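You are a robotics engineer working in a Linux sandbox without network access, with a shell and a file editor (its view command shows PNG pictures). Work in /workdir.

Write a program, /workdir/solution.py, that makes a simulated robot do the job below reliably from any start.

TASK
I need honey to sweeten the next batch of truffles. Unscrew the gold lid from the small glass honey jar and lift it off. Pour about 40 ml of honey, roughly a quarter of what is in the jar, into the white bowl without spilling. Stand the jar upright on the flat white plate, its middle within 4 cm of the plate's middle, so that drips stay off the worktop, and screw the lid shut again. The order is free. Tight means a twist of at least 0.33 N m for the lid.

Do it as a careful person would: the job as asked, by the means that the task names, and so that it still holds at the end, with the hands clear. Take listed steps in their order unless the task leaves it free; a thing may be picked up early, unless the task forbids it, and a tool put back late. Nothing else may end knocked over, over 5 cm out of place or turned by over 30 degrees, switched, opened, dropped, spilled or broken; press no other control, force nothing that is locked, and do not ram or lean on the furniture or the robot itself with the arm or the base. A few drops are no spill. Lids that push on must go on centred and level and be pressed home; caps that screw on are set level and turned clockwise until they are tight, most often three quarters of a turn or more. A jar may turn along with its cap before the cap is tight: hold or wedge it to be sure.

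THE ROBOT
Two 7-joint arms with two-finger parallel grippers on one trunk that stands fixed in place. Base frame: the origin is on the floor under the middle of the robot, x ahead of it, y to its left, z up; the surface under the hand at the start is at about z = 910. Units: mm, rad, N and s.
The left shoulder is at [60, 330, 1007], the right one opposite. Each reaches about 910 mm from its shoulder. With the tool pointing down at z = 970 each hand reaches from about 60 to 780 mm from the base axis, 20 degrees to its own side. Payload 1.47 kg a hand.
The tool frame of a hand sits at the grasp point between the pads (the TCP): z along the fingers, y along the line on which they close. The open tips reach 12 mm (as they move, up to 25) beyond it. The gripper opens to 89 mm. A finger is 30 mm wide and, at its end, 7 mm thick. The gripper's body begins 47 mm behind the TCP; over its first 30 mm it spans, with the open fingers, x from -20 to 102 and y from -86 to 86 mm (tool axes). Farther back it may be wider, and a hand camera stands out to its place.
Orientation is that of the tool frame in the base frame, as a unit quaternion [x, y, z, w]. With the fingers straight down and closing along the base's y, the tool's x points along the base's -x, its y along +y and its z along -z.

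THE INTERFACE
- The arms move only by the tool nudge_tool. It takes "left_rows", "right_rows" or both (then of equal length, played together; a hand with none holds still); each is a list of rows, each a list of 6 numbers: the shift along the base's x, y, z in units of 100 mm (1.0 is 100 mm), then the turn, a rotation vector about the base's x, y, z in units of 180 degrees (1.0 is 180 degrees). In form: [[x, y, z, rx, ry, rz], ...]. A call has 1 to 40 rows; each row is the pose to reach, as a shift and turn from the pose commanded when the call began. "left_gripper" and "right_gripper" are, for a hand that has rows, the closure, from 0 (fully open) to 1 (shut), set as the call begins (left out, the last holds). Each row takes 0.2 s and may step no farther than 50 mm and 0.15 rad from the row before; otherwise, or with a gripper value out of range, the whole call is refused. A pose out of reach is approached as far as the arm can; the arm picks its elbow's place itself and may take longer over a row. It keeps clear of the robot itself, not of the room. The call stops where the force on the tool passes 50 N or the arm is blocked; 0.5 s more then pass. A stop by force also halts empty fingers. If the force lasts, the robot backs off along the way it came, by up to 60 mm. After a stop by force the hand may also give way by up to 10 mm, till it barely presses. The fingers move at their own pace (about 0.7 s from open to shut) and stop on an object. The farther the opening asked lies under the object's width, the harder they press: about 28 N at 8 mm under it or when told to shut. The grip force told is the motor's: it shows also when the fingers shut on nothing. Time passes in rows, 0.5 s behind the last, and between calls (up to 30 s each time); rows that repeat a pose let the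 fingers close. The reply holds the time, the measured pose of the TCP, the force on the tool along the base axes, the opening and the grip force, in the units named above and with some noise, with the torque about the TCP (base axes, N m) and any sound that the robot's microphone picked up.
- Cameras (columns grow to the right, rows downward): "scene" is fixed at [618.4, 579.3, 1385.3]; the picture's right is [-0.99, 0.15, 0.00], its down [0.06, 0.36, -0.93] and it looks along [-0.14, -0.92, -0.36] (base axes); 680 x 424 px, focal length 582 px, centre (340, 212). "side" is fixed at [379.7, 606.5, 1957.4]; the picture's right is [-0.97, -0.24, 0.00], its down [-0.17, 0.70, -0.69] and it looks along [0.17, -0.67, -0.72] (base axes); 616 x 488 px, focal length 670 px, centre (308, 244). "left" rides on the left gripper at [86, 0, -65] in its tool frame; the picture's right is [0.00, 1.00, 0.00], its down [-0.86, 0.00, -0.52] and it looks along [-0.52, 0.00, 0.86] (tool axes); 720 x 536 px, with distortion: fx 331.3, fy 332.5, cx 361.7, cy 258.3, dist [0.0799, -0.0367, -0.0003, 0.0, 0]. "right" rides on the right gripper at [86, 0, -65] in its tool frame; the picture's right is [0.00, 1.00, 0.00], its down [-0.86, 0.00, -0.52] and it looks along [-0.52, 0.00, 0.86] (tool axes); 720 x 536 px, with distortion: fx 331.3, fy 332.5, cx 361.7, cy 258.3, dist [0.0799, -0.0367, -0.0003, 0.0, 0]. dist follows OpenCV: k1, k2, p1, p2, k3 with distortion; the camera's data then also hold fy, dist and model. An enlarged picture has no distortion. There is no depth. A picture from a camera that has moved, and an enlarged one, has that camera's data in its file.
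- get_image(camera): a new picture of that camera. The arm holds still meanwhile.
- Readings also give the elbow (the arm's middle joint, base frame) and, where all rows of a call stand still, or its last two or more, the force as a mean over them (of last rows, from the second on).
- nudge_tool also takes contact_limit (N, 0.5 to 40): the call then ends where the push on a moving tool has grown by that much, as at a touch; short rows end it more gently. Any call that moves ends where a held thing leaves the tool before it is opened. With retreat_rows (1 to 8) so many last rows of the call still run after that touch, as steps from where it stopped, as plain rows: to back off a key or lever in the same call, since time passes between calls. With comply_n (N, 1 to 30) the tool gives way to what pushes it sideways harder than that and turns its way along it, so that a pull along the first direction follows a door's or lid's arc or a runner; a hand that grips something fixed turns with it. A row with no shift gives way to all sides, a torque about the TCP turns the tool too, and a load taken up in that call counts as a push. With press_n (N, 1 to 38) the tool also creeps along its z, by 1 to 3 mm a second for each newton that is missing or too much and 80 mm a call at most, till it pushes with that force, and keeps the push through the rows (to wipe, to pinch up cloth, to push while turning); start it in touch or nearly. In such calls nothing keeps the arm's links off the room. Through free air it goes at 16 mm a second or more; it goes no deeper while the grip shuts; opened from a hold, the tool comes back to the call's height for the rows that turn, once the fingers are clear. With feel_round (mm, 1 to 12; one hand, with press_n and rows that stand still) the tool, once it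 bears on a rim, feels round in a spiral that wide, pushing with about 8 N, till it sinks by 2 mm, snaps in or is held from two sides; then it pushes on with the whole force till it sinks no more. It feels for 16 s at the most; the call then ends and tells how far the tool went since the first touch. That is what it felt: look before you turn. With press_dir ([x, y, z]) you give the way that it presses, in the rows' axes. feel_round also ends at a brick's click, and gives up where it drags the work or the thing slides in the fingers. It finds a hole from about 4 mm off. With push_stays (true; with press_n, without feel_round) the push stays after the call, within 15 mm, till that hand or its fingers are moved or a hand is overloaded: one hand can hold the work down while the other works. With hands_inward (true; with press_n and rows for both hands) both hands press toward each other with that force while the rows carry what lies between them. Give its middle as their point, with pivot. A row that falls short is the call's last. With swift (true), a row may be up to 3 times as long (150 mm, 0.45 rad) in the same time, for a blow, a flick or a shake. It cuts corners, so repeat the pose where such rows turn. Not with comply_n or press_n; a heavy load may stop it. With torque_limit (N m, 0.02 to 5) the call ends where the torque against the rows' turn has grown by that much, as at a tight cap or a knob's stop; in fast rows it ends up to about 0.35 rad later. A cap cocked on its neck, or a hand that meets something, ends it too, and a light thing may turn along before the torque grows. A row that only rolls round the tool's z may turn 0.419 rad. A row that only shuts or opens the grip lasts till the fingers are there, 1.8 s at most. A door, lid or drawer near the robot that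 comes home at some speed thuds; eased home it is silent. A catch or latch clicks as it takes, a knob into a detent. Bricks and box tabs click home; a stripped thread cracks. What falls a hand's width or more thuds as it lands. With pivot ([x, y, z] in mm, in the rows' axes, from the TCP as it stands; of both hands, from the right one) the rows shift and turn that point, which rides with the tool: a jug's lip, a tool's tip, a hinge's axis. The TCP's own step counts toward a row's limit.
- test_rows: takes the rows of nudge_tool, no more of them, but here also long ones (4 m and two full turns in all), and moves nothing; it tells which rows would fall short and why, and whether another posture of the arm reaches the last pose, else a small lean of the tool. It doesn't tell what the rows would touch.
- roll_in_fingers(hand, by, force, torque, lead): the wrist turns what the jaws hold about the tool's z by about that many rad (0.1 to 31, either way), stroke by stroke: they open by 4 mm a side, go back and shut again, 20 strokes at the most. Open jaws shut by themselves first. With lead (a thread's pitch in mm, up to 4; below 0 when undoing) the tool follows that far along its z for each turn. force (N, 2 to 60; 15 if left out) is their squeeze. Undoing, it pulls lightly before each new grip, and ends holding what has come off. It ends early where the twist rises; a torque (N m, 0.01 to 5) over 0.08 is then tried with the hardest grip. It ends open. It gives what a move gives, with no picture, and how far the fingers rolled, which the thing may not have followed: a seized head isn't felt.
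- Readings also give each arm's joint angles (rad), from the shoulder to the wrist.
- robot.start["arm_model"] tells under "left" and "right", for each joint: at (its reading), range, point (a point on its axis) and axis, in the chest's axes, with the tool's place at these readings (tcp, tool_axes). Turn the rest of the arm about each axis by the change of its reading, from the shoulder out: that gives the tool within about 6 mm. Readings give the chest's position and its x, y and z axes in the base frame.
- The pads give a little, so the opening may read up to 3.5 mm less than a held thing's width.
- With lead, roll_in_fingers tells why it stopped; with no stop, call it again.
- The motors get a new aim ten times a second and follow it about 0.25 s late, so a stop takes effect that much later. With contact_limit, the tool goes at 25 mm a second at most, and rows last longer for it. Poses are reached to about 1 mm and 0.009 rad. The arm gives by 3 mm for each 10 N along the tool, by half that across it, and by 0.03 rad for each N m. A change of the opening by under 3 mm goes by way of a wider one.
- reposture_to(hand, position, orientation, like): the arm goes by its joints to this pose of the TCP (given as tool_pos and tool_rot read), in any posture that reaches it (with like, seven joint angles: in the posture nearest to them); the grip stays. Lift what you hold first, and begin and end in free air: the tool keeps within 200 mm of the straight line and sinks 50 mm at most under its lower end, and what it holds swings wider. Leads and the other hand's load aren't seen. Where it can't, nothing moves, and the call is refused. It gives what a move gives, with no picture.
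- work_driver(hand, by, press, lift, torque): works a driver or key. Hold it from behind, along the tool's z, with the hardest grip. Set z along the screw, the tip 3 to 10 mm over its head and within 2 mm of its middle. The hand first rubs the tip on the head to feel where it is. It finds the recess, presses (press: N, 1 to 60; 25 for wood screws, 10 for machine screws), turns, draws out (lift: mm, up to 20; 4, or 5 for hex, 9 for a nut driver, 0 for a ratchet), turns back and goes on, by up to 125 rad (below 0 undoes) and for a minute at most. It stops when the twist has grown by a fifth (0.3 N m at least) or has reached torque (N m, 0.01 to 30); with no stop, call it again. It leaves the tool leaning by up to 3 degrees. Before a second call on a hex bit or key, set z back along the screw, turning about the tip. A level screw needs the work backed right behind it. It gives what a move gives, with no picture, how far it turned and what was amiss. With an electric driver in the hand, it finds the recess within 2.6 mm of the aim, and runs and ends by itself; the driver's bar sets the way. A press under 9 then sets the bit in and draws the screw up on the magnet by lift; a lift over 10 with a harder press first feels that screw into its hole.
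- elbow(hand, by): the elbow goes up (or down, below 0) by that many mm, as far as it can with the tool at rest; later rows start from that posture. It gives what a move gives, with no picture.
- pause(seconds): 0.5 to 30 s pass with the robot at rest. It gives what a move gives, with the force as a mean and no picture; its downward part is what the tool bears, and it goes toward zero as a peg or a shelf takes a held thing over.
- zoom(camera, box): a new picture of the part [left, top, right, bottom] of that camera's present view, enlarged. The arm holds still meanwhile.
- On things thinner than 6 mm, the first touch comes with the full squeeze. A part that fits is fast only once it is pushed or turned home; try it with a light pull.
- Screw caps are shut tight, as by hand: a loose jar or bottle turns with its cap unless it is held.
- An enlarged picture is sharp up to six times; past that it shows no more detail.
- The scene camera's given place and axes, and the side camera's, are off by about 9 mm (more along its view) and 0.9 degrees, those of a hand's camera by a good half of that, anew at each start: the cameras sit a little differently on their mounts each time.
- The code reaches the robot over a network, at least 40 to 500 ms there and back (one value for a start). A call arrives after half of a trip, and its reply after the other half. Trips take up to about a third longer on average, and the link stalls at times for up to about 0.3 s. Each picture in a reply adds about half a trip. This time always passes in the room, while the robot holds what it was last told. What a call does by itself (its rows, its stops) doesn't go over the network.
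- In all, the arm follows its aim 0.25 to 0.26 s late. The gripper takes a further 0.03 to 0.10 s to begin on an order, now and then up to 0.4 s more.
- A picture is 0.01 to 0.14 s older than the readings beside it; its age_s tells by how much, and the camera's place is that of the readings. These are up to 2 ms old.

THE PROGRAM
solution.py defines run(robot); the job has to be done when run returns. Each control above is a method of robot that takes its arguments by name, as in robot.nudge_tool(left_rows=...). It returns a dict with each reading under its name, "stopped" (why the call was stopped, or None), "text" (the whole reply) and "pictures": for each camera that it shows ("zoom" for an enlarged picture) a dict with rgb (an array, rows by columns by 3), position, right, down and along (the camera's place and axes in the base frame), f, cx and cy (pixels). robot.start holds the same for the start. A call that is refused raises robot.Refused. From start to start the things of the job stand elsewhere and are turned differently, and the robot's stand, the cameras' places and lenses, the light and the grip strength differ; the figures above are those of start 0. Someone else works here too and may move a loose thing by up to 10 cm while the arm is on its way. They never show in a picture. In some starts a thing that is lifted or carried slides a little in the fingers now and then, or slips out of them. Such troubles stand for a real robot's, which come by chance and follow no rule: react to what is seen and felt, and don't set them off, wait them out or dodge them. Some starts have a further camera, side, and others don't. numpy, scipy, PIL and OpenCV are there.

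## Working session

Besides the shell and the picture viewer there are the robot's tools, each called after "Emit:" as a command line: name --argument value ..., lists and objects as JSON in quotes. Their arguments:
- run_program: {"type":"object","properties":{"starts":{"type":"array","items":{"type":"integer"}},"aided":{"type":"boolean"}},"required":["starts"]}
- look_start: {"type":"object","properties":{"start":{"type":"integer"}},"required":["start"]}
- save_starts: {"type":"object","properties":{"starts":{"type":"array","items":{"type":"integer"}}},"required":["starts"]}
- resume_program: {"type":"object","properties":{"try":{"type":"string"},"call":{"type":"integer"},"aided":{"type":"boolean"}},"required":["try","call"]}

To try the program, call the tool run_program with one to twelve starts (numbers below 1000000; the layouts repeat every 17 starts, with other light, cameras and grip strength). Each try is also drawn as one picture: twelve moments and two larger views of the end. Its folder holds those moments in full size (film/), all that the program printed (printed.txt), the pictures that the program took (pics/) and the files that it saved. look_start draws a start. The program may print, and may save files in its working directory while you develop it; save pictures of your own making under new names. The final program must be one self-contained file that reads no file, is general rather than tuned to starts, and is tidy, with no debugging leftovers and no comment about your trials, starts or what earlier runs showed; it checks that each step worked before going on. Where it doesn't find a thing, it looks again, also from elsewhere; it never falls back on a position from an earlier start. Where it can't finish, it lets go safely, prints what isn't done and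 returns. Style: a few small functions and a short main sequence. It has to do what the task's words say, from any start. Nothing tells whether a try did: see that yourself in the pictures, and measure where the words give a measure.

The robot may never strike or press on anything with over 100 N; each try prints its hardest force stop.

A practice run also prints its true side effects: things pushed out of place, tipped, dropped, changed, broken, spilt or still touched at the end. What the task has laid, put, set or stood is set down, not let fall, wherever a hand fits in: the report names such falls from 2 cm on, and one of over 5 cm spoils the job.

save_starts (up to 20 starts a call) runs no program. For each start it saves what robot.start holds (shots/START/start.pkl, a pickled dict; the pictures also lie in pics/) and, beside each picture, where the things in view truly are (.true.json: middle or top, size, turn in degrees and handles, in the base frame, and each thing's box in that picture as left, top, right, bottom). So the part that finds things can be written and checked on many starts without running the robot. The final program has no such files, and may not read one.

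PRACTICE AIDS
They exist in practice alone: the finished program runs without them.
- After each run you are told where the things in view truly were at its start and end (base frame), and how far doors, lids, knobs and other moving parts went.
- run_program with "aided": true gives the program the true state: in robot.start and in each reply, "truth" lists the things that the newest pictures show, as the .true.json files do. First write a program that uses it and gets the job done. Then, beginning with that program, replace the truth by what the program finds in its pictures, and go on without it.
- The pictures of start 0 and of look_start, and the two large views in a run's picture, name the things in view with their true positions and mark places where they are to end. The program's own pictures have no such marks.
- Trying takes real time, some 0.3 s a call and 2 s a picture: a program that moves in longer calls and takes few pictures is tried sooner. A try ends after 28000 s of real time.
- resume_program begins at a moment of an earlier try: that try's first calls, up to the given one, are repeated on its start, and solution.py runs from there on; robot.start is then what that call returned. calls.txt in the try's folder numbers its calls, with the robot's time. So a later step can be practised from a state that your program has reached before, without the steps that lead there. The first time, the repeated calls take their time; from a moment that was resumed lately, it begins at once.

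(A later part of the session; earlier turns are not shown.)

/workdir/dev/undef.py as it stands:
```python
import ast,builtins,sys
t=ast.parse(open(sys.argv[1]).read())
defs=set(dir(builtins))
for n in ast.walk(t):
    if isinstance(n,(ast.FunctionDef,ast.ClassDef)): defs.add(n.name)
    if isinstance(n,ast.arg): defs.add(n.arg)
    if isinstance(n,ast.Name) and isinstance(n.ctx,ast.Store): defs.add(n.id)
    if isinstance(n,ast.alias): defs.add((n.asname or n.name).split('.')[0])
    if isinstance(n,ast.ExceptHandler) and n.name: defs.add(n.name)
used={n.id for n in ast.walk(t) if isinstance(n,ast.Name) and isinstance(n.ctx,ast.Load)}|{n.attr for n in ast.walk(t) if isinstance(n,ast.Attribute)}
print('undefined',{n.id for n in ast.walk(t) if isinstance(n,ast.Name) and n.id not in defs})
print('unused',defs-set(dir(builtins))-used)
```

```bash
cd /workdir && cp dev/main_v7.py solution.py && python dev/undef.py solution.py; ls runs | tail -12; ls runs/040_start120 | head -30; wc -l dev/main.py
```

```text
undefined set()
unused {'__init__', 'run', '_'}
036_start105
037_start105
038_start105
039_start105
040_start119
040_start120
040_start121
040_start126
040_start128
040_start129
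040_start130
040_start131
calls.txt
film
film.png
log.txt
pics
printed.txt
solution.py
v004.pkl
v004.png
v006.pkl
v006.png
v008.pkl
v008.png
v010.pkl
v010.png
v012.pkl
v012.png
v014.pkl
v014.png
v016.pkl
v016.png
v020.pkl
v020.png
v022.pkl
v022.png
v026.pkl
v026.png
v028.pkl
v028.png
v030.pkl
819 dev/main.py
```

```bash
cd /workdir && sed -n 1,430p dev/main.py
```

```text
"""Pour honey from the jar into the bowl, screw the jar shut and stand it on the plate.

The right hand (the capper) lifts the jar by its lid and passes it to the left hand (the holder),
which holds it from the side while the lid is turned and tips it over the bowl. Things are found by
fitting their outlines to the hand cameras' pictures. Lengths are in mm, angles in degrees.
"""
import cv2
import numpy as np
from scipy.ndimage import binary_fill_holes, map_coordinates
from scipy.optimize import least_squares
from scipy.spatial.transform import Rotation

CAPPER, HOLDER = "right", "left"
SHOULDER = {"left": np.array([60.0, 330.0]), "right": np.array([60.0, -330.0])}
CAMERA = np.array([86.0, 0.0, -65.0])
CLEAR_RAY = np.array([-0.26, 0.0, 0.966])  # a line of sight that passes the fingers, in tool axes
UP = np.array([0.0, 0.0, 1.0])
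TABLE = 910.0

ANGLES = np.linspace(0, 2 * np.pi, 72, endpoint=False)
NORMALS = np.c_[np.cos(ANGLES), np.sin(ANGLES)]
CIRCLE = np.array([[np.cos(a), np.sin(a), 0] for a in np.linspace(0, 2 * np.pi, 180, endpoint=False)])
SHIFTS = np.mgrid[-24:25:3, -24:25:3, -24:25:3].reshape(3, -1).T
SPAN = np.linspace(-32, -8, 30)  # heights from the TCP at which the held jar is seen against the fingers
CELL = 3.0

# Round things: the height of the top, and circles (radius, depth under the top) that bound them.
LID = dict(name="lid", colour="gold", top=99, profile=[(28.5, 0), (29.7, 2), (29.7, 14)])
LOOSE_LID = dict(LID, top=14)
BOWL = dict(name="bowl", colour="white", top=68, profile=[(75.6, 1), (71.5, 18), (61.5, 38), (48, 53)])
PLATE = dict(name="plate", colour="white", top=20, profile=[(100.7, 1)])
# The honey in the jar's foot as the holder sees it, measured from the top of the lid that has just come off.
JAR = dict(name="jar", colour="amber", arc=NORMALS[:, 1] < 0.2,
           profile=[(27, 108), (29.6, 107.5), (31.8, 106), (33.2, 103.7), (33.7, 101), (33.7, 82)])
JAR_RADIUS, LID_MIDDLE, LID_TRAVEL = 35.0, 92.0, 9.0

WORK_HEIGHT, HOLD_DEPTH, CLEARANCE = 1171.0, 57.0, 25.0
HOLDER_WAIT = np.array([520.0, 150.0, 1150.0])
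CUPBOARD = 540.0  # beyond this x, a wall cupboard may hang over the capper's side of the worktop
NEARBY = np.array([(0, 0), (70, 0), (0, 80), (0, -80)])
SEARCH = [(560, -250), (560, -20), (500, -470), (720, -150), (400, -100), (380, -400), (680, 80)]

AMOUNT, TOLERANCE = 40.0, 6.0
NEWTONS_PER_ML = 1.42 * 9.81e-3
DRY_TILT, POUR_TILT, ML_PER_DEGREE = 55.0, 75.2, 6.5
TIGHT = 0.6
ATTEMPTS = 5


class Failure(Exception):
    pass


# Poses

def turn(axis, degrees):
    return Rotation.from_rotvec(np.radians(degrees) * axis).as_matrix()


def frame(azimuth, lean):
    """Fingers pointing down and leaning by so much toward the azimuth, with the camera ahead."""
    return Rotation.from_euler("ZYX", [azimuth, -lean, 180], degrees=True).as_matrix()


def side_frame(azimuth):
    """Fingers level, with the camera underneath."""
    return frame(azimuth, 90) @ turn(UP, 180)


WORK_AZIMUTH = 15
UPRIGHT, SIDE = frame(WORK_AZIMUTH, 0), side_frame(WORK_AZIMUTH - 90)


def bearing(hand, point):
    """Azimuth and level distance of a point from the hand's shoulder."""
    d = np.asarray(point)[:2] - SHOULDER[hand]
    return np.degrees(np.arctan2(d[1], d[0])), np.linalg.norm(d)


def lean_for(point, margin=0):
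    """The lean that the capper needs to reach the point and a margin beyond it."""
    return float(np.clip((bearing(CAPPER, point)[1] + margin - 580) / 5, 0, 40))


def grip_point(top, rot):
    """Where the TCP goes to hold the lid with the fingertips just above the jar's shoulder."""
    return top + UP * (8 * np.hypot(*rot[:2, 2]) - 7) - 10 * rot[:, 2]


def carry_pose(spot, height, lean):
    rot = frame(bearing(CAPPER, spot)[0], lean)
    return grip_point(np.r_[spot[:2], height], rot), rot


def view_pose(spot, rot=None):
    if rot is None:
        azimuth, distance = bearing(CAPPER, spot)
        rot = frame(azimuth, np.interp(distance, [300, 700], [0, 40]))
    return np.r_[spot[:2], TABLE + 15] - rot @ (340 * CLEAR_RAY + CAMERA), rot


def watch_pose(x, y):
    """The capper's view of the bowl from beside the holder's way, with the wrist under the cupboard."""
    return view_pose((x, y), frame(72, np.interp(x, [CUPBOARD, CUPBOARD + 100], [42, 55])))


def pour_pose(bowl, tilt):
    """The holder's pose with the tilted jar's lip over the middle of the bowl."""
    azimuth, distance = bearing(HOLDER, bowl)
    rot = side_frame(azimuth - np.interp(distance, [350, 600, 880], [55, 40, 27])) @ turn(UP, -tilt)
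    pos = bowl - rot @ [-54, 25, 0]
    pos[2] = np.interp(tilt, [0, 30, 60], [1120, 1105, 1080])
    return pos, rot


# Seeing

def colour_maps(rgb):
    """How gold, amber, white and light each pixel is, with the camera's colour cast taken out."""
    img = cv2.GaussianBlur(rgb.astype(np.float32), (0, 0), 0.7) + 1
    grey = img.mean(2)
    usable = (grey > np.median(grey)) & (img.max(2) < 250)
    img /= np.median(img[usable] / grey[usable][:, None], axis=0)
    yellow = (img[..., :2].min(2) - img[..., 2]) / (img.max(2) + 15)
    bridged = cv2.morphologyEx(yellow, cv2.MORPH_CLOSE, cv2.getStructuringElement(cv2.MORPH_ELLIPSE, (15, 15)))
    gold = np.where(rgb.max(2) > 245, bridged, yellow)
    gold = np.where(binary_fill_holes(gold > 0.25), np.maximum(gold, 0.3), gold).clip(0, 0.4)
    amber = ((img[..., 0] - img[..., 2]) / (img.max(2) + 15)).clip(0, 0.3)
    white = img.min(2) / 255
    return dict(gold=gold, amber=amber, white=white, light=np.log(img.max(2).clip(30, 90)) / 2,
                is_gold=np.clip(gold * 10 - 2, 0, 1), is_white=np.clip(white * 5 - 1.8, 0, 1))


def make_view(picture, shift=0.0):
    view = {key: np.asarray(value) for key, value in picture.items()}
    return {**view, **colour_maps(view["rgb"]), "position": view["position"] + shift}


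def project(view, points):
    d = points - view["position"]
    depth = np.maximum(d @ view["along"], 1.0)
    x, y = d @ view["right"] / depth, d @ view["down"] / depth
    r2 = np.minimum(x * x + y * y, 2.2)
    k = 1 + view["dist"][0] * r2 + view["dist"][1] * r2 ** 2
    return np.stack([view["cx"] + view["f"] * x * k, view["cy"] + view["fy"] * y * k], -1)


def sample(image, pixels, outside=np.nan):
    return map_coordinates(image, [pixels[..., 1], pixels[..., 0]], order=1, cval=outside)


def silhouette(view, thing, top):
    """The points of the thing that lie farthest out in the picture, one for each of NORMALS."""
    points = top + np.vstack([CIRCLE * radius - UP * depth for radius, depth in thing["profile"]])
    return points[np.argmax(project(view, points) @ NORMALS.T, axis=0)]


def edges(image, pixels, normals, reach):
    """The steepest fall of the image near each outline pixel, and whether it is a clear one."""
    steps = np.arange(-reach - 1, reach + 1.1, 0.25)
    values = sample(image, pixels[:, None] + steps[:, None] * normals[:, None])
    drop = np.nan_to_num(values[:, :-8] - values[:, 8:])
    return pixels + steps[4:-4][drop.argmax(1), None] * normals, drop.max(1) > 0.07


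def fit(image, outline, normals, slack):
    """The parameters that lay an outline on the image's edges, and the share of it that matches."""
    params = np.zeros(len(slack))
    for reach in (12, 6, 4):
        found, clear = edges(image, outline(params), normals, reach)
        if clear.sum() < 15:
            return params, 0.0
        result = least_squares(lambda p: np.r_[((outline(p) - found) * normals).sum(1)[clear], p / slack],
                               params, loss="cauchy", max_nfev=20)
        params = result.x
    return params, np.sum(np.abs(result.fun[:-len(slack)]) < 1.2) / len(normals)


def fit_round(view, thing, top, slack=(50, 50, 3)):
    """The top of a round, upright thing near the given place, and how well its outline matches."""
    arc = thing.get("arc", slice(None))
    shift, match = fit(view[thing["colour"]], lambda p: project(view, silhouette(view, thing, top + p)[arc]),
                       NORMALS[arc], slack)
    return top + shift, match


def fit_sides(view, middle, hinge):
    """Refine a point on the held jar's axis and its tilt about the hinge by its sides against the dark fingers."""
    def outline(p):
        centre, axis = middle + np.r_[p[:2], 0], turn(hinge, p[2]) @ UP
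        across = np.cross(axis, view["position"] - centre)
        angle = np.degrees(np.arcsin(min(1.0, JAR_RADIUS / np.linalg.norm(across))))
        across *= JAR_RADIUS / np.linalg.norm(across)
        sides = np.array([-turn(axis, angle) @ across, turn(axis, -angle) @ across])
        return project(view, centre + sides[:, None] + SPAN[:, None] * axis).reshape(-1, 2)

    normals = np.repeat([(0.95, 0.31), (-0.95, 0.31)], len(SPAN), axis=0)
    params, match = fit(view["light"], outline, normals, (10, 10, 10))
    return (middle + np.r_[params[:2], 0], params[2]) if match > 0.6 else (middle, 0.0)


def worktop(view, key, height, outside=0.0):
    """A grid of points at a height over the worktop, and what a colour map shows at them."""
    xs, ys = np.arange(200, 950, CELL), np.arange(-800, 350, CELL)
    grid = np.stack(np.broadcast_arrays(xs[:, None], ys, TABLE + height), -1)
    return grid, sample(view[key], project(view, grid), outside)


def candidates(view, thing):
    """The best places on the worktop for a disc of the thing's colour and size, with their scores."""
    grid, mask = worktop(view, "is_" + thing["colour"], thing["top"], 0.3)
    radius = thing["profile"][0][0] / CELL
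    size = int(radius) + 8
    gap = np.hypot(*np.mgrid[-size:size + 1, -size:size + 1]) - radius
    inner, outer = (gap > -7) & (gap < -1), (gap > 2) & (gap < 7)
    score = cv2.filter2D(mask, -1, inner / inner.sum() - outer / outer.sum())
    for _ in range(3):
        i, j = np.unravel_index(score.argmax(), score.shape)
        yield grid[i, j], score[i, j]
        cv2.circle(score, (int(j), int(i)), int(radius), 0, -1)


def locate(view, thing, need=0.5):
    """The top of a thing that stands on the worktop, or None."""
    best = None
    for guess, score in candidates(view, thing):
        top, match = fit_round(view, thing, guess)
        quality = score * match * np.exp(-((top[2] - guess[2]) / 30) ** 2)
        if quality > need:
            best, need = top, quality
    return best


def locate_fallen(view, need=0.55):
    """The middle of the lid of a jar that lies on its side and the azimuth toward its foot, or None."""
    grid, gold = worktop(view, "is_gold", JAR_RADIUS)
    honey = np.clip(worktop(view, "amber", JAR_RADIUS)[1] * 10 - 0.7, 0, 1) * (1 - gold)
    best = None
    for azimuth in range(0, 360, 5):
        along, across = np.tensordot(turn(UP, -azimuth)[:2, :2], np.mgrid[-30:31, -30:31] * CELL, 1)
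        gap = np.maximum(abs(along) - 7, abs(across) - 28)
        band, rim, body = gap < 0, (gap > 4) & (gap < 16), (abs(along - 50) < 35) & (abs(across) < 30)
        score = cv2.filter2D(gold, -1, band / band.sum() - rim / rim.sum())
        score *= np.minimum(4 * cv2.filter2D(honey, -1, body / body.sum()), 1)
        if score.max() > need:
            best, need = (grid.reshape(-1, 3)[score.argmax()], azimuth), score.max()
    return best


def check_place(view, thing, expected):
    top, match = fit_round(view, thing, expected)
    if match < 0.4 or np.linalg.norm(top - expected) > 12:
        raise Failure(f"the {thing['name']} is not where it was")


def track(view, thing, expected):
    """The top of a thing in or near the fingers, which may have slid from the expected place."""
    image, arc = view[thing["colour"]], thing.get("arc", True)
    pixels = project(view, silhouette(view, thing, expected) + SHIFTS[:, None])
    contrast = sample(image, pixels - 5 * NORMALS, 0) - sample(image, pixels + 5 * NORMALS, 0)
    top, match = fit_round(view, thing, expected + SHIFTS[(contrast * arc).sum(1).argmax()], (30, 30, 30))
    if match < 0.35 or np.abs(top - expected).max() > 36:
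        raise Failure(f"the {thing['name']} is not seen at the hand")
    return top


def first_sight(robot, thing):
    for hand in (CAPPER, HOLDER):
        top = locate(make_view(robot.start["pictures"][hand]), thing)
        if top is not None:
            return top
    return None


class Rig:
    """The robot, its newest readings and what is known of the job so far."""

    def __init__(self, robot):
        self.robot, self.state = robot, robot.start
        self.seen = {thing["name"]: first_sight(robot, thing) for thing in (LID, BOWL, PLATE)}
        self.camera_shift = {CAPPER: np.zeros(3), HOLDER: np.zeros(3)}
        self.work = None  # where the lid is while both hands work on the jar
        self.come_off = None  # the capper's orientation when the lid came off; None while the jar is shut
        self.full, self.pour_tilt = None, POUR_TILT

    def do(self, control, **args):
        self.state = getattr(self.robot, control)(**args)
        return self.state

    def pose(self, hand):
        return (np.array(self.state[hand + "_tool_pos"]),
                Rotation.from_quat(self.state[hand + "_tool_rot"]).as_matrix())

    def steer(self, hand, pos, rot=None, step=35, swing=0.14, **options):
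        """One straight move, turning the way that the wrist can. Gives the reason if it was stopped."""
        here, now = self.pose(hand)
        shift = pos - here
        twist = np.zeros(3) if rot is None else Rotation.from_matrix(rot @ now.T).as_rotvec()
        if np.linalg.norm(twist) > 2.5 and abs(self.state[hand + "_joint angles"][6] + twist @ now[:, 2]) > 3:
            twist *= 1 - 2 * np.pi / np.linalg.norm(twist)
        count = int(max(np.linalg.norm(shift) / step, np.linalg.norm(twist) / swing)) + 1
        rows = np.outer(np.arange(1, min(count, 40) + 1) / count, np.r_[shift / 100, twist / np.pi])
        return self.do("nudge_tool", **{hand + "_rows": rows.tolist()}, **options)["stopped"]

    def move(self, hand, pos, rot, within=4.0, **options):
        """A move through free air that has to arrive."""
        for _ in range(4):
            stopped = self.steer(hand, pos, rot, **options)
            if stopped:
                raise Failure(f"the {hand} hand was stopped: {stopped}")
            here, now = self.pose(hand)
            miss = np.linalg.norm(here - pos) + 4 * (np.linalg.norm(now - rot) > 0.04)
            if miss < within:
                return
        if miss > 4:
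            raise Failure(f"the {hand} hand does not reach {np.round(pos)}")

    def shift(self, hand, by, **options):
        return self.steer(hand, self.pose(hand)[0] + by, **options)

    def rise(self, height):
        pos, rot = self.pose(CAPPER)
        self.move(CAPPER, np.r_[pos[:2], height], rot, step=15)

    def grip(self, hand, closure):
        self.do("nudge_tool", **{hand + "_rows": [[0.0] * 6], hand + "_gripper": closure})

    def release(self, hand):
        self.grip(hand, 0)
        self.shift(hand, -75 * self.pose(hand)[1][:, 2])

    def holds(self, hand):
        return self.state[hand + "_grasp_force"] > 8 and 48 < self.state[hand + "_width"] < 75

    def lean(self):
        return np.degrees(np.arccos(min(1.0, -self.pose(CAPPER)[1][2, 2])))

    def look(self, hand=CAPPER):
        picture = self.robot.get_image(camera=hand)["pictures"][hand]
        return make_view(picture, self.pose(hand)[1] @ self.camera_shift[hand])


# Finding things

def views(rig, hint, pose_for=view_pose):
    """Pictures of the place where a thing was last seen, of its surroundings and of all the worktop."""
    for spot in ([] if hint is None else list(hint[:2] + NEARBY)) + SEARCH:
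        stopped = rig.steer(CAPPER, *pose_for(spot))
        if stopped:
            raise Failure(f"the search was stopped: {stopped}")
        yield rig.look()


def find(rig, thing, pose_for=view_pose, need=0.5):
    for view in views(rig, rig.seen[thing["name"]], pose_for):
        top = locate(view, thing, need)
        if top is not None:
            rig.seen[thing["name"]] = top
            return top
    raise Failure(f"the {thing['name']} was not found")


def find_fallen(rig):
    """Search for a jar that lies on its side, and measure it from straight above."""
    for lid, _ in filter(None, map(locate_fallen, views(rig, rig.seen["lid"]))):
        rig.steer(CAPPER, *view_pose(lid, frame(bearing(CAPPER, lid)[0], 15)))
        fallen = locate_fallen(rig.look())
        if fallen:
            return fallen
    raise Failure("the jar was not found")


def find_dropped(rig):
    """Search for a loose lid within reach. The bowl is blanked out, as the honey in it looks much the same."""
    for view in views(rig, rig.seen["lid"]):
        cv2.fillConvexPoly(view["is_gold"], np.int32(project(view, silhouette(view, BOWL, rig.seen["bowl"]))), 0)
        top = locate(view, LOOSE_LID, need=0.35)
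        if top is not None and bearing(CAPPER, top)[1] < 800:
            rig.seen["lid"] = top
            return top
    raise Failure("the lid was not found")


def calibrate_camera(rig, top):
    """Learn how the capper's camera sits on its mount from three views of the lid."""
    rot = frame(bearing(CAPPER, top)[0], lean_for(top))
    rows, seen = [], []
    for roll in (0, -65, 65):
        rig.move(CAPPER, grip_point(top, rot) - 70 * rot[:, 2], rot @ turn(UP, roll), swing=0.3 if roll else 0.14)
        spot = locate(rig.look(), LID)
        if spot is not None and np.linalg.norm(spot - top) < 30:
            rows.append(np.c_[np.eye(3)[:, :2], -rig.pose(CAPPER)[1]])
            seen.append(spot - UP * (TABLE + LID["top"]))
    if len(rows) > 1:
        rows, seen = np.vstack(rows), np.hstack(seen)
        answer = np.linalg.lstsq(rows, seen, rcond=None)[0]
        if np.abs(rows @ answer - seen).max() < 4:
            rig.camera_shift[CAPPER] += answer[2:]
            return
    raise Failure("the views of the lid do not agree")


def lid_top(rig, expected=None):
    """The top of the lid, in the capper's fingers unless it is expected elsewhere."""
    return track(rig.look(), LID, rig.pose(CAPPER)[0] if expected is None else expected)


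def jar_mouth(rig):
    """Where the lid comes off the jar in the holder, and the jar's tilt between the fingers."""
    pos, rot = rig.pose(HOLDER)
    view = rig.look(HOLDER)
    over_foot = track(view, JAR, pos + UP * (HOLD_DEPTH + LID_TRAVEL))
    middle, tilt = fit_sides(view, np.r_[over_foot[:2], pos[2]], rot[:, 1])
    return middle + turn(rot[:, 1], tilt) @ UP * (over_foot[2] - pos[2]), tilt


def room(rig, thing, points):
    """How far the points are from the rim of a thing, seen from above."""
    return np.linalg.norm(points - rig.seen[thing["name"]][:2], axis=-1) - thing["profile"][0][0]


def clear_spot(rig, things):
    """A spot that both hands reach, well in from the edge, where the jar passes and ends over bare worktop."""
    start = rig.pose(CAPPER)[0][:2]
    spots = np.mgrid[420:561:20, -300:-59:20].reshape(2, -1).T
    spots = spots[np.linalg.norm(spots - SHOULDER[CAPPER], axis=1) < 490]
    ways = start + np.linspace(0, 1, 12)[:, None, None] * (spots - start)
    free = np.min([room(rig, thing, ways) for thing in things], axis=0).clip(max=90)
    score = free.min(0) + free.mean(0) + free[-1] + 0.6 * spots[:, 0] - 0.05 * np.linalg.norm(spots - start, axis=1)
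    return np.r_[spots[score.argmax()], WORK_HEIGHT]
```

```bash
cd /workdir && sed -n 430,830p dev/main.py
```

```text
    return np.r_[spots[score.argmax()], WORK_HEIGHT]


def get_ready(rig):
    """Bring both arms into postures from which all later poses follow, and see where things stand."""
    for hand, pos, rot, joints in (
            (HOLDER, HOLDER_WAIT, SIDE, [0.3, -0.1, -0.4, 2.3, 1.6, 1.4, 0.9]),
            (CAPPER, np.array([430.0, -260.0, 1170.0]), frame(10, 25), [0.1, -0.5, 0.1, 2.1, 0.0, 1.2, 0.0])):
        try:
            rig.do("reposture_to", hand=hand, position=pos.tolist(), like=joints,
                   orientation=Rotation.from_matrix(rot).as_quat().tolist())
        except rig.robot.Refused:
            rig.steer(hand, pos)
            raise
    calibrate_camera(rig, find(rig, LID))
    find(rig, BOWL)
    find(rig, PLATE)


# Moving the shut jar

def park_holder(rig):
    if np.linalg.norm(rig.pose(HOLDER)[0] - HOLDER_WAIT) > 10:
        rig.release(HOLDER)
        rig.move(HOLDER, HOLDER_WAIT, SIDE)


def grip_lid(rig, closure=1):
    rig.grip(CAPPER, closure)
    if not rig.holds(CAPPER):
        raise Failure("the lid was missed")


def stand_up(rig, lid, azimuth):
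    """Right a fallen jar: raise its lid in a loose grip, so that it swings up on the edge of its foot."""
    rot = frame((azimuth + 90) % 180 - 90, 0)
    foot, across = turn(UP, azimuth)[:, :2].T
    for height, options in ((100, {}), (10, dict(step=6, contact_limit=8))):
        rig.move(CAPPER, lid - 4 * foot + height * UP, rot, **options)
    rig.grip(CAPPER, 0.362)
    arm = JAR_RADIUS * UP - LID_MIDDLE * foot
    rows = [np.r_[(turn(across, angle) @ arm - arm) / 100, 0, 0, 0].tolist() for angle in range(3, 91, 3)]
    rig.do("nudge_tool", right_rows=rows, contact_limit=15)
    rig.release(CAPPER)


def pick_jar(rig, lean=0):
    """Grip the jar by its lid, with the capper leaning by at least so much."""
    park_holder(rig)
    rig.release(CAPPER)
    try:
        top = find(rig, LID)
    except Failure:
        stand_up(rig, *find_fallen(rig))
        top = find(rig, LID)
    rot = frame(bearing(CAPPER, top)[0], max(lean, lean_for(top)))
    rig.move(CAPPER, grip_point(top, rot) - 50 * rot[:, 2], rot)
    top = lid_top(rig, top)
    rig.move(CAPPER, grip_point(top, rot), rot, step=6, contact_limit=10)
    check_place(rig.look(), LID, top)
    grip_lid(rig)


def carry(rig, spot):
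    """Take the hanging jar over a spot, slowly and no higher than the things on its way ask for."""
    start, rot = rig.pose(CAPPER)
    way = np.linspace(start[:2], spot[:2], 20)
    hurdle = max(thing["top"] * (room(rig, thing, way).min() < JAR_RADIUS + 20) for thing in (BOWL, PLATE))
    goal = carry_pose(spot, TABLE + hurdle + CLEARANCE + LID["top"], rig.lean())
    try:
        rig.move(CAPPER, np.r_[start[:2], goal[0][2]], rot, step=15, contact_limit=8)
        rig.move(CAPPER, *goal, step=15, contact_limit=4)
    finally:
        rig.seen["lid"] = rig.pose(CAPPER)[0]


def touch_down(rig, depth):
    if not rig.shift(CAPPER, -depth * UP, step=max(3, depth / 35), contact_limit=4) or not rig.holds(CAPPER):
        raise Failure("no support was felt under the load")


def put_aside(rig):
    """Set what the capper holds down on a clear spot of the worktop."""
    height = min(rig.pose(CAPPER)[0][2] + 90, WORK_HEIGHT + 55)
    rig.rise(height)
    rig.move(HOLDER, HOLDER_WAIT, SIDE)
    rig.seen["lid"] = clear_spot(rig, (BOWL, PLATE, LID))
    rig.move(CAPPER, *carry_pose(rig.seen["lid"], height, rig.lean()))
    touch_down(rig, height - TABLE)
    rig.release(CAPPER)


def hand_over(rig):
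    park_holder(rig)
    rig.work = clear_spot(rig, (BOWL, PLATE))
    carry(rig, rig.work)
    rot = frame(WORK_AZIMUTH, rig.lean())
    rig.move(CAPPER, grip_point(rig.work, rot), rot, step=15)
    hold = lid_top(rig) - UP * HOLD_DEPTH
    rig.move(HOLDER, hold - 80 * SIDE[:, 2], SIDE, within=2)
    rig.move(HOLDER, hold, SIDE, step=6, contact_limit=8)
    rig.grip(HOLDER, 1)
    if not rig.holds(HOLDER):
        raise Failure("the holding hand missed the jar")


# Opening the jar

def straddle_lid(rig, rot):
    """Open the capper and centre it round the lid on the held jar."""
    rig.grip(CAPPER, 0.12)
    top = lid_top(rig, rig.pose(HOLDER)[0] + UP * HOLD_DEPTH)
    rig.move(CAPPER, grip_point(top, rot), rot, within=1.5)


def unscrew(rig):
    straddle_lid(rig, UPRIGHT)
    reply = rig.do("roll_in_fingers", hand=CAPPER, by=-12, force=28, torque=2, lead=-3)
    if "come off" not in (reply["stopped"] or "") or not rig.holds(CAPPER):
        raise Failure("the lid did not come off")


def lid_on_neck(rig):
    """Look from above whether the lid, which is no longer in hand, lies on the jar."""
    rig.release(CAPPER)
    mouth = present_jar(rig, UPRIGHT)
    try:
        lid_top(rig, mouth)
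    except Failure:
        return False
    return True


def open_jar(rig):
    if rig.come_off is not None and not lid_on_neck(rig):
        return
    if not rig.holds(HOLDER):
        if not rig.holds(CAPPER):
            pick_jar(rig)
        hand_over(rig)
    unscrew(rig)
    # The lid is right over the upright jar now, which calibrates the holder's camera.
    top = lid_top(rig)
    for _ in range(2):
        rig.camera_shift[HOLDER] += (top - jar_mouth(rig)[0]) @ rig.pose(HOLDER)[1]
    rig.come_off = rig.pose(CAPPER)[1]
    if rig.shift(CAPPER, 55 * UP, step=5, contact_limit=10) or not rig.holds(CAPPER):
        raise Failure("the lid could not be lifted off")


# Getting a dropped lid back

def pinch_lid(rig, top, rot, closure=1):
    """Grip a loose lid low down: feel for the surface under it and leave room for the shutting fingers."""
    rig.move(CAPPER, grip_point(top + 45 * UP, rot), rot)
    rig.shift(CAPPER, -80 * UP, step=2.1, contact_limit=3)
    rig.shift(CAPPER, -10 * rot[2, 2] * UP)
    grip_lid(rig, closure)


def grip_across(rig, top):
    """The capper's orientation for a loose lid; near the plate, the fingers shut along its rim."""
    azimuth = bearing(CAPPER, top)[0]
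    if room(rig, PLATE, top[:2]) < 70:
        x, y, _ = turn(UP, -azimuth) @ (top - rig.seen["plate"])
        azimuth += np.degrees(np.arctan(y / x))
    return frame(azimuth, lean_for(top))


def top_is_up(rig, top):
    """Feel with shut fingertips whether the lid's top faces up, rather than its hollow."""
    rig.move(CAPPER, top + 45 * UP, grip_across(rig, top), right_gripper=1)
    touched = rig.steer(CAPPER, np.r_[top[:2], TABLE + 32], step=2, contact_limit=3)
    rig.shift(CAPPER, 30 * UP)
    rig.release(CAPPER)
    return bool(touched)


def turn_over(rig, top):
    """Stand the lid on its edge and roll it on over between the pads, toward the roomier side."""
    ways = turn(UP, bearing(CAPPER, top)[0] + 70), turn(UP, bearing(CAPPER, top)[0] - 70)
    way = max(ways, key=lambda way: min(room(rig, thing, top[:2] + 100 * way[:2, 0]) for thing in (BOWL, PLATE)))
    pinch_lid(rig, top, way @ frame(0, 55), 0.39)
    rig.rise(TABLE + 65)
    rig.move(CAPPER, rig.pose(CAPPER)[0], way @ frame(0, -28))
    touch_down(rig, 40)
    rig.shift(CAPPER, 28 * way[:, 0], step=1.5, press_n=12, press_dir=[0, 0, -1])
    rig.release(CAPPER)


def fetch_lid(rig):
    """Pick up a dropped lid by way of a clear spot, where it lies flat and can be turned over."""
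    rig.move(HOLDER, HOLDER_WAIT, SIDE)
    top = find_dropped(rig)
    pinch_lid(rig, top, grip_across(rig, top))
    put_aside(rig)
    for _ in range(3):
        top = np.r_[find_dropped(rig)[:2], TABLE + LOOSE_LID["top"]]
        if top_is_up(rig, top):
            pinch_lid(rig, top, grip_across(rig, top))
            rig.rise(WORK_HEIGHT)
            return
        turn_over(rig, top)
    raise Failure("the lid could not be turned over")


# Pouring

def weigh(rig):
    """What the holder bears, in ml of honey."""
    return -rig.do("pause", seconds=30)[HOLDER + "_mean force"][2] / NEWTONS_PER_ML


def tip_jar(rig, bowl):
    """Tip the jar step by step while the bowl stays under it, then back until nothing flows."""
    try:
        for tilt in rig.pour_tilt - np.array([10.5, 8.5, 6.5, 4.5, 2.5, 1.2, 0]):
            check_place(rig.look(), BOWL, bowl)
            rig.steer(HOLDER, *pour_pose(bowl, tilt), swing=0.05)
            rig.do("pause", seconds=2.5)
    finally:
        rig.move(HOLDER, *pour_pose(bowl, DRY_TILT), swing=0.1)


def serve(rig, bowl):
    """Take the open jar to the bowl, tip it and bring it back. Gives all that has been poured so far."""
    rig.move(HOLDER, *pour_pose(bowl, 0), step=25, swing=0.1)
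    try:
        for tilt in (30, DRY_TILT):
            rig.move(HOLDER, *pour_pose(bowl, tilt), step=25, swing=0.1)
        rig.full = rig.full or weigh(rig)
        tip_jar(rig, bowl)
        return rig.full - weigh(rig)
    finally:
        for tilt in (30, 0):
            rig.steer(HOLDER, *pour_pose(bowl, tilt), swing=0.1)
        rig.steer(HOLDER, HOLDER_WAIT, SIDE)


def pour(rig):
    if not rig.holds(HOLDER):
        raise Failure("the open jar is not in hand")
    rig.move(HOLDER, HOLDER_WAIT, SIDE)
    bowl = find(rig, BOWL)
    entry = watch_pose(min(bowl[0], CUPBOARD), bowl[1])
    rig.move(CAPPER, *entry)
    try:
        rig.move(CAPPER, *watch_pose(*bowl[:2]))
        poured = serve(rig, bowl)
    finally:
        rig.steer(CAPPER, *entry)
    if poured < AMOUNT - TOLERANCE:
        # Tipping as far again gives about the tolerance; the rest takes more tilt.
        if rig.full > 2 * AMOUNT:
            rig.pour_tilt += min(AMOUNT - TOLERANCE - poured, 10) / ML_PER_DEGREE
        raise Failure(f"only about {poured:.0f} ml came out")
    print(f"Poured about {poured:.0f} ml of honey")


# Closing the jar

def present_jar(rig, rot):
    """Hold the jar upright under the capper, however it has slid in the holder. Gives its mouth."""
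    rig.move(CAPPER, grip_point(rig.work, rot) + 65 * UP, rot)
    side = SIDE
    for _ in range(3):
        rig.move(HOLDER, rig.work - UP * HOLD_DEPTH, side, step=25)
        mouth, tilt = jar_mouth(rig)
        if abs(tilt) < 1.5:
            break
        side = turn(side[:, 1], -np.clip(tilt, -8, 8)) @ side
    return mouth


def seat_lid(rig):
    """Set the lid on the neck until it is seen to have sunk, gripping it anew if it has slid deep."""
    rot = rig.come_off
    mouth = present_jar(rig, rot)
    for height, within in ((20, 4), (9, 0.8)):
        rig.move(CAPPER, rig.pose(CAPPER)[0] + mouth + height * UP - lid_top(rig), rot, within, step=15)
    rig.shift(CAPPER, -25 * UP, step=2, contact_limit=3)
    for _ in range(4):
        top = lid_top(rig)
        if top[2] > rig.pose(CAPPER)[0][2] + 3:
            straddle_lid(rig, rot)
            rig.grip(CAPPER, 1)
        elif top[2] < jar_mouth(rig)[0][2] - 2:
            return
        rig.do("nudge_tool", right_rows=[[0.0] * 6] * 3, press_n=4, feel_round=5)
    raise Failure("the lid did not sink onto the neck")


def grips_fast(rig):
    """Shut the capper and tell by a light pull whether what it grips is fast to the holder."""
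    rig.grip(CAPPER, 1)
    pos = rig.pose(CAPPER)[0]
    fast = rig.holds(CAPPER) and rig.shift(CAPPER, 8 * UP, step=1, contact_limit=4)
    rig.steer(CAPPER, pos)
    return bool(fast) and rig.holds(CAPPER)


def tighten(rig):
    """Turn the lid until a fresh grip cannot turn it further. Tells whether it is then shut."""
    turned = 0.0
    for _ in range(4):
        reply = rig.do("roll_in_fingers", hand=CAPPER, by=12, force=28, torque=TIGHT, lead=3)
        turned += reply["fingers rolled"]
        if "twist" in (reply["stopped"] or "") and reply["fingers rolled"] < 1:
            return turned > 3 and grips_fast(rig)
        straddle_lid(rig, UPRIGHT)
    return False


def close_jar(rig):
    if rig.come_off is None:
        return
    if not rig.holds(HOLDER):
        raise Failure("the open jar is not in hand")
    if not rig.holds(CAPPER):
        if lid_on_neck(rig):
            unscrew(rig)
        else:
            fetch_lid(rig)
    seat_lid(rig)
    if not tighten(rig):
        rig.grip(CAPPER, 0.12)
        raise Failure("the lid did not get tight")
    rig.come_off = None


# Ending

def place_jar(rig):
    if rig.come_off is not None:
        raise Failure("the jar is not shut")
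    lean = lean_for(rig.seen["plate"], 100)
    if rig.holds(HOLDER):
        straddle_lid(rig, frame(WORK_AZIMUTH, lean))
        grip_lid(rig)
    elif not rig.holds(CAPPER):
        pick_jar(rig, lean)
    park_holder(rig)
    carry(rig, rig.seen["plate"])
    try:
        check_place(rig.look(), PLATE, rig.seen["plate"])
    except Failure:
        rig.rise(WORK_HEIGHT)
        find(rig, PLATE, lambda spot: carry_pose(spot, WORK_HEIGHT, rig.lean()), need=0.25)
        raise
    touch_down(rig, CLEARANCE + BOWL["top"])
    rig.release(CAPPER)
    off = np.linalg.norm((find(rig, LID) - find(rig, PLATE, need=0.25))[:2])
    if off > 30:
        raise Failure(f"the jar stands {off:.0f} mm from the plate's middle")


def let_go(rig):
    """Set a lid and a jar that are still in the hands down on clear spots of the worktop."""
    for _ in range(2):
        if rig.holds(HOLDER) and not rig.holds(CAPPER):
            rig.grip(CAPPER, 0.12)
            rig.move(CAPPER, grip_point(present_jar(rig, UPRIGHT) - LID_TRAVEL * UP, UPRIGHT), UPRIGHT,
                     step=6, contact_limit=8)
        if not rig.holds(HOLDER) or grips_fast(rig):
            park_holder(rig)
        if rig.holds(CAPPER):
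            put_aside(rig)
    rig.release(CAPPER)


def attempt(rig, step, task):
    """Try a step several times; each try takes up the job as it finds it. Tells whether it worked."""
    for _ in range(ATTEMPTS):
        try:
            step(rig)
            return True
        except (Failure, rig.robot.Refused) as error:
            reason = error
    print(f"Not done: {task} ({reason})")
    return False


def run(robot):
    rig = Rig(robot)
    if attempt(rig, get_ready, "the whole job"):
        if attempt(rig, open_jar, "open the jar and pour the honey"):
            attempt(rig, pour, "pour the honey")
        attempt(rig, close_jar, "screw the lid shut")
        attempt(rig, place_jar, "stand the jar on the plate")
        attempt(rig, let_go, "let go")
```

```bash
cd /workdir && cat dev/dbg.py; cat dev/fx.py; cat runs/040_start120/printed.txt; grep -n "fit_round jar\|FAIL\|Failure" runs/040_start120/log.txt | head -60
```

```text
import pickle as _pk
np.set_printoptions(precision=1, suppress=True, linewidth=220)
_f = open('log.txt', 'w', buffering=1)
def log(*a): print('   #', *a, file=_f)
_n = [0]
class _Proxy:
    def __init__(s, robot): s._r = robot; s.start = robot.start; s.Refused = robot.Refused
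    def __getattr__(s, control):
        def call(**args):
            o = getattr(s._r, control)(**args); _n[0] += 1
            a = {k: (len(v) if 'rows' in k else v) for k, v in args.items() if k not in ('position', 'orientation', 'like')}
            t = f"[{_n[0]}] t{o.get('t')} {control} {a}"
            if control in ('get_image', 'zoom'):
                p = list(o['pictures'].values())[0]
                cv2.imwrite(f'v{_n[0]:03d}.png', p['rgb'][..., ::-1])
                _pk.dump(({k: v for k, v in p.items() if k != 'rgb'}, {k: v for k, v in s._last.items() if k not in ('pictures', 'arm_model')}), open(f'v{_n[0]:03d}.pkl', 'wb'))
                print(t, *[f"{x['name']} {x['centre']} tilt {x.get('tilt')} yaw {x.get('yaw')};" for x in o.get('truth', []) if x['name'] in ('lid', 'honey jar', 'cereal bowl') and 'centre' in x], file=_f); return o
            if 'left_tool_pos' not in o:
                print(t, o['text'], file=_f); return o
            s._last = o
            for h in ('left', 'right'):
                t += f"\n      {h[0].upper()} p{o[h+'_tool_pos']} F{o.get(h+'_mean force', o[h+'_ft_force'])} T{o[h+'_ft_torque']} w{o[h+'_width']} g{o[h+'_grasp_force']} q{np.round(o[h+'_joint angles'],1)}"
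            extra = [l for l in o['text'].split('\n') if l and not l.startswith(('t:', 'left_', 'right_', 'chest', 'head')) and 'joints allow' not in l]
            print(t, *extra, sep='\n      ', file=_f)
            return o
        return call
_init = Rig.__init__
def _init2(self, robot):
    p = _Proxy(robot); p._last = robot.start; _init(self, p)
Rig.__init__ = _init2

def _wrap(name, show):
    f = globals()[name]
    def g(*a, **k):
        try: r = f(*a, **k)
        except Failure as e:
            log(name, 'FAILURE', e); raise
        log(name, show(a, r)); return r
    globals()[name] = g
_nm = lambda a: a[1]['name']
_wrap('locate', lambda a, r: f"{_nm(a)} {r}")
_wrap('fit_round', lambda a, r: f"{_nm(a)} {r[0]} match {r[1]:.2f}")
_wrap('fit_sides', lambda a, r: f"{r[0]} tilt {r[1]:.1f}")
for _k in ('calibrate_camera', 'clear_spot', 'weigh', 'jar_mouth', 'grips_fast', 'tighten', 'present_jar', 'seat_lid', 'unscrew', 'pick_jar', 'hand_over', 'locate_fallen', 'carry', 'stand_up', 'find_dropped', 'top_is_up', 'turn_over', 'fetch_lid', 'lid_on_neck', 'pinch_lid'):
    _wrap(_k, lambda a, r: r)
def _step(name):
    f = globals()[name]
    def g(rig):
        try: f(rig)
        except (Failure, rig.robot.Refused) as e:
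            log('STEP', name, 'FAILED', e); print(f'[{_n[0]}] retry {name}: {e}'); raise
        log('STEP', name, 'done')
    globals()[name] = g
for _k in ('get_ready', 'open_jar', 'pour', 'close_jar', 'place_jar', 'let_go'): _step(_k)

# Test fixture: lets the lid go at one moment, and gives one stale position each for the lid, bowl and plate.
_POS = [[(549, -85), (729, -58), (621, -382)], [(466, -222), (694, -143), (576, -410)], [(402, -87), (399, 53), (723, -168)], [(544, -209), (738, 45), (564, -429)], [(660, -301), (516, -8), (440, -487)], [(458, -223), (617, -114), (540, -480)], [(532, -170), (552, 23), (612, -373)], [(335, -434), (626, -335), (440, -592)], [(678, -222), (669, -22), (444, -423)], [(703, -160), (524, -163), (495, -429)], [(622, -242), (480, -29), (588, -415)], [(730, -232), (594, -33), (540, -483)], [(447, -173), (754, -77), (469, -379)], [(647, -144), (486, 33), (536, -353)], [(443, -270), (578, -52), (540, -458)], [(725, -85), (477, -50), (583, -388)], [(690, -237), (682, -45), (445, -353)]]
_run = run
def run(robot):
    jar = [x['centre'] for x in robot.start['truth'] if x['name'] == 'honey jar' and 'centre' in x][0]
    n = int(np.argmin([np.hypot(p[0][0] - jar[0], p[0][1] - jar[1]) for p in _POS])); mode = n % 4
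    print('layout', n, 'mode', mode); done = set(); G = globals()
    def once(k):
        if k in done: return False
        done.add(k); return True
    def drop(rig):
        log('FIXTURE drop'); rig.grip(CAPPER, 0.2); rig.grip(CAPPER, 1)
    _shift = Rig.shift
    def shift(self, hand, by, **o):
        if mode == 0 and o.get('step') == 5 and once('drop'):
            _shift(self, hand, by * 0.8, **o); drop(self); return 'left the tool'
        return _shift(self, hand, by, **o)
    Rig.shift = shift
    _serve = G['serve']
    def serve(rig, bowl):
        if mode == 1 and once('drop'): drop(rig)
        return _serve(rig, bowl)
    G['serve'] = serve
    _present = G['present_jar']
    def present_jar(rig, rot):
        if mode == 2 and once('drop'): drop(rig); raise Failure('left the tool')
        r = _present(rig, rot)
        if mode == 3 and once('drop'): drop(rig); raise Failure('left the tool')
        return r
    G['present_jar'] = present_jar
    _find = G['find']; count = {}
    off = np.array([np.cos(n * 1.3), np.sin(n * 1.3), 0]) * (40 + 20 * (n % 4))
    def find(rig, thing, *a, **k):
        top = _find(rig, thing, *a, **k); c = count[thing['name']] = count.get(thing['name'], 0) + 1
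        if (thing['name'], c) in (('lid', 2), ('bowl', 2), ('plate', 1)):
            log('FIXTURE stale', thing['name'], off); top = rig.seen[thing['name']] = top + off
        return top
    G['find'] = find
    _run(robot)
layout 1 mode 1
[22] retry open_jar: the lid is not seen at the hand
[63] retry pour: the bowl is not where it was
Poured about 45 ml of honey
[103] retry close_jar: the jar is not seen at the hand
[108] retry close_jar: the jar is not seen at the hand
[113] retry close_jar: the jar is not seen at the hand
[118] retry close_jar: the jar is not seen at the hand
[123] retry close_jar: the jar is not seen at the hand
Not done: screw the lid shut (the jar is not seen at the hand)
[123] retry place_jar: the jar is not shut
[123] retry place_jar: the jar is not shut
[123] retry place_jar: the jar is not shut
[123] retry place_jar: the jar is not shut
[123] retry place_jar: the jar is not shut
Not done: stand the jar on the plate (the jar is not shut)
[127] retry let_go: the jar is not seen at the hand
[131] retry let_go: the jar is not seen at the hand
[135] retry let_go: the jar is not seen at the hand
[139] retry let_go: the jar is not seen at the hand
[143] retry let_go: the jar is not seen at the hand
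Not done: let go (the jar is not seen at the hand)
102:   # pick_jar FAILURE the lid is not seen at the hand
103:   # STEP open_jar FAILED the lid is not seen at the hand
173:   # fit_round jar [ 519.9 -180.7 1181.1] match 0.66
177:   # fit_round jar [ 519.3 -181.9 1178.8] match 0.68
239:   # STEP pour FAILED the bowl is not where it was
355:   # fit_round jar [ 516.2 -218.2 1188.6] match 0.29
356:   # jar_mouth FAILURE the jar is not seen at the hand
357:   # present_jar FAILURE the jar is not seen at the hand
358:   # lid_on_neck FAILURE the jar is not seen at the hand
359:   # STEP close_jar FAILED the jar is not seen at the hand
374:   # fit_round jar [ 523.3 -173.6 1175.4] match 0.24
375:   # jar_mouth FAILURE the jar is not seen at the hand
376:   # present_jar FAILURE the jar is not seen at the hand
377:   # lid_on_neck FAILURE the jar is not seen at the hand
378:   # STEP close_jar FAILED the jar is not seen at the hand
393:   # fit_round jar [ 524.4 -175.4 1174.8] match 0.22
394:   # jar_mouth FAILURE the jar is not seen at the hand
395:   # present_jar FAILURE the jar is not seen at the hand
396:   # lid_on_neck FAILURE the jar is not seen at the hand
397:   # STEP close_jar FAILED the jar is not seen at the hand
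412:   # fit_round jar [ 510.1 -242.9 1206.5] match 0.37
413:   # jar_mouth FAILURE the jar is not seen at the hand
414:   # present_jar FAILURE the jar is not seen at the hand
415:   # lid_on_neck FAILURE the jar is not seen at the hand
416:   # STEP close_jar FAILED the jar is not seen at the hand
431:   # fit_round jar [ 523.5 -174.6 1175.6] match 0.17
432:   # jar_mouth FAILURE the jar is not seen at the hand
433:   # present_jar FAILURE the jar is not seen at the hand
434:   # lid_on_neck FAILURE the jar is not seen at the hand
435:   # STEP close_jar FAILED the jar is not seen at the hand
436:   # STEP place_jar FAILED the jar is not shut
437:   # STEP place_jar FAILED the jar is not shut
438:   # STEP place_jar FAILED the jar is not shut
439:   # STEP place_jar FAILED the jar is not shut
440:   # STEP place_jar FAILED the jar is not shut
451:   # fit_round jar [ 522.6 -186.9 1172.2] match 0.24
452:   # jar_mouth FAILURE the jar is not seen at the hand
453:   # present_jar FAILURE the jar is not seen at the hand
454:   # STEP let_go FAILED the jar is not seen at the hand
465:   # fit_round jar [ 515.5 -215.2 1190.2] match 0.29
466:   # jar_mouth FAILURE the jar is not seen at the hand
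467:   # present_jar FAILURE the jar is not seen at the hand
468:   # STEP let_go FAILED the jar is not seen at the hand
479:   # fit_round jar [ 524.  -175.7 1176. ] match 0.17
480:   # jar_mouth FAILURE the jar is not seen at the hand
481:   # present_jar FAILURE the jar is not seen at the hand
482:   # STEP let_go FAILED the jar is not seen at the hand
493:   # fit_round jar [ 523.6 -174.4 1174. ] match 0.22
494:   # jar_mouth FAILURE the jar is not seen at the hand
495:   # present_jar FAILURE the jar is not seen at the hand
496:   # STEP let_go FAILED the jar is not seen at the hand
507:   # fit_round jar [ 523.4 -175.  1174.6] match 0.17
508:   # jar_mouth FAILURE the jar is not seen at the hand
509:   # present_jar FAILURE the jar is not seen at the hand
510:   # STEP let_go FAILED the jar is not seen at the hand
```

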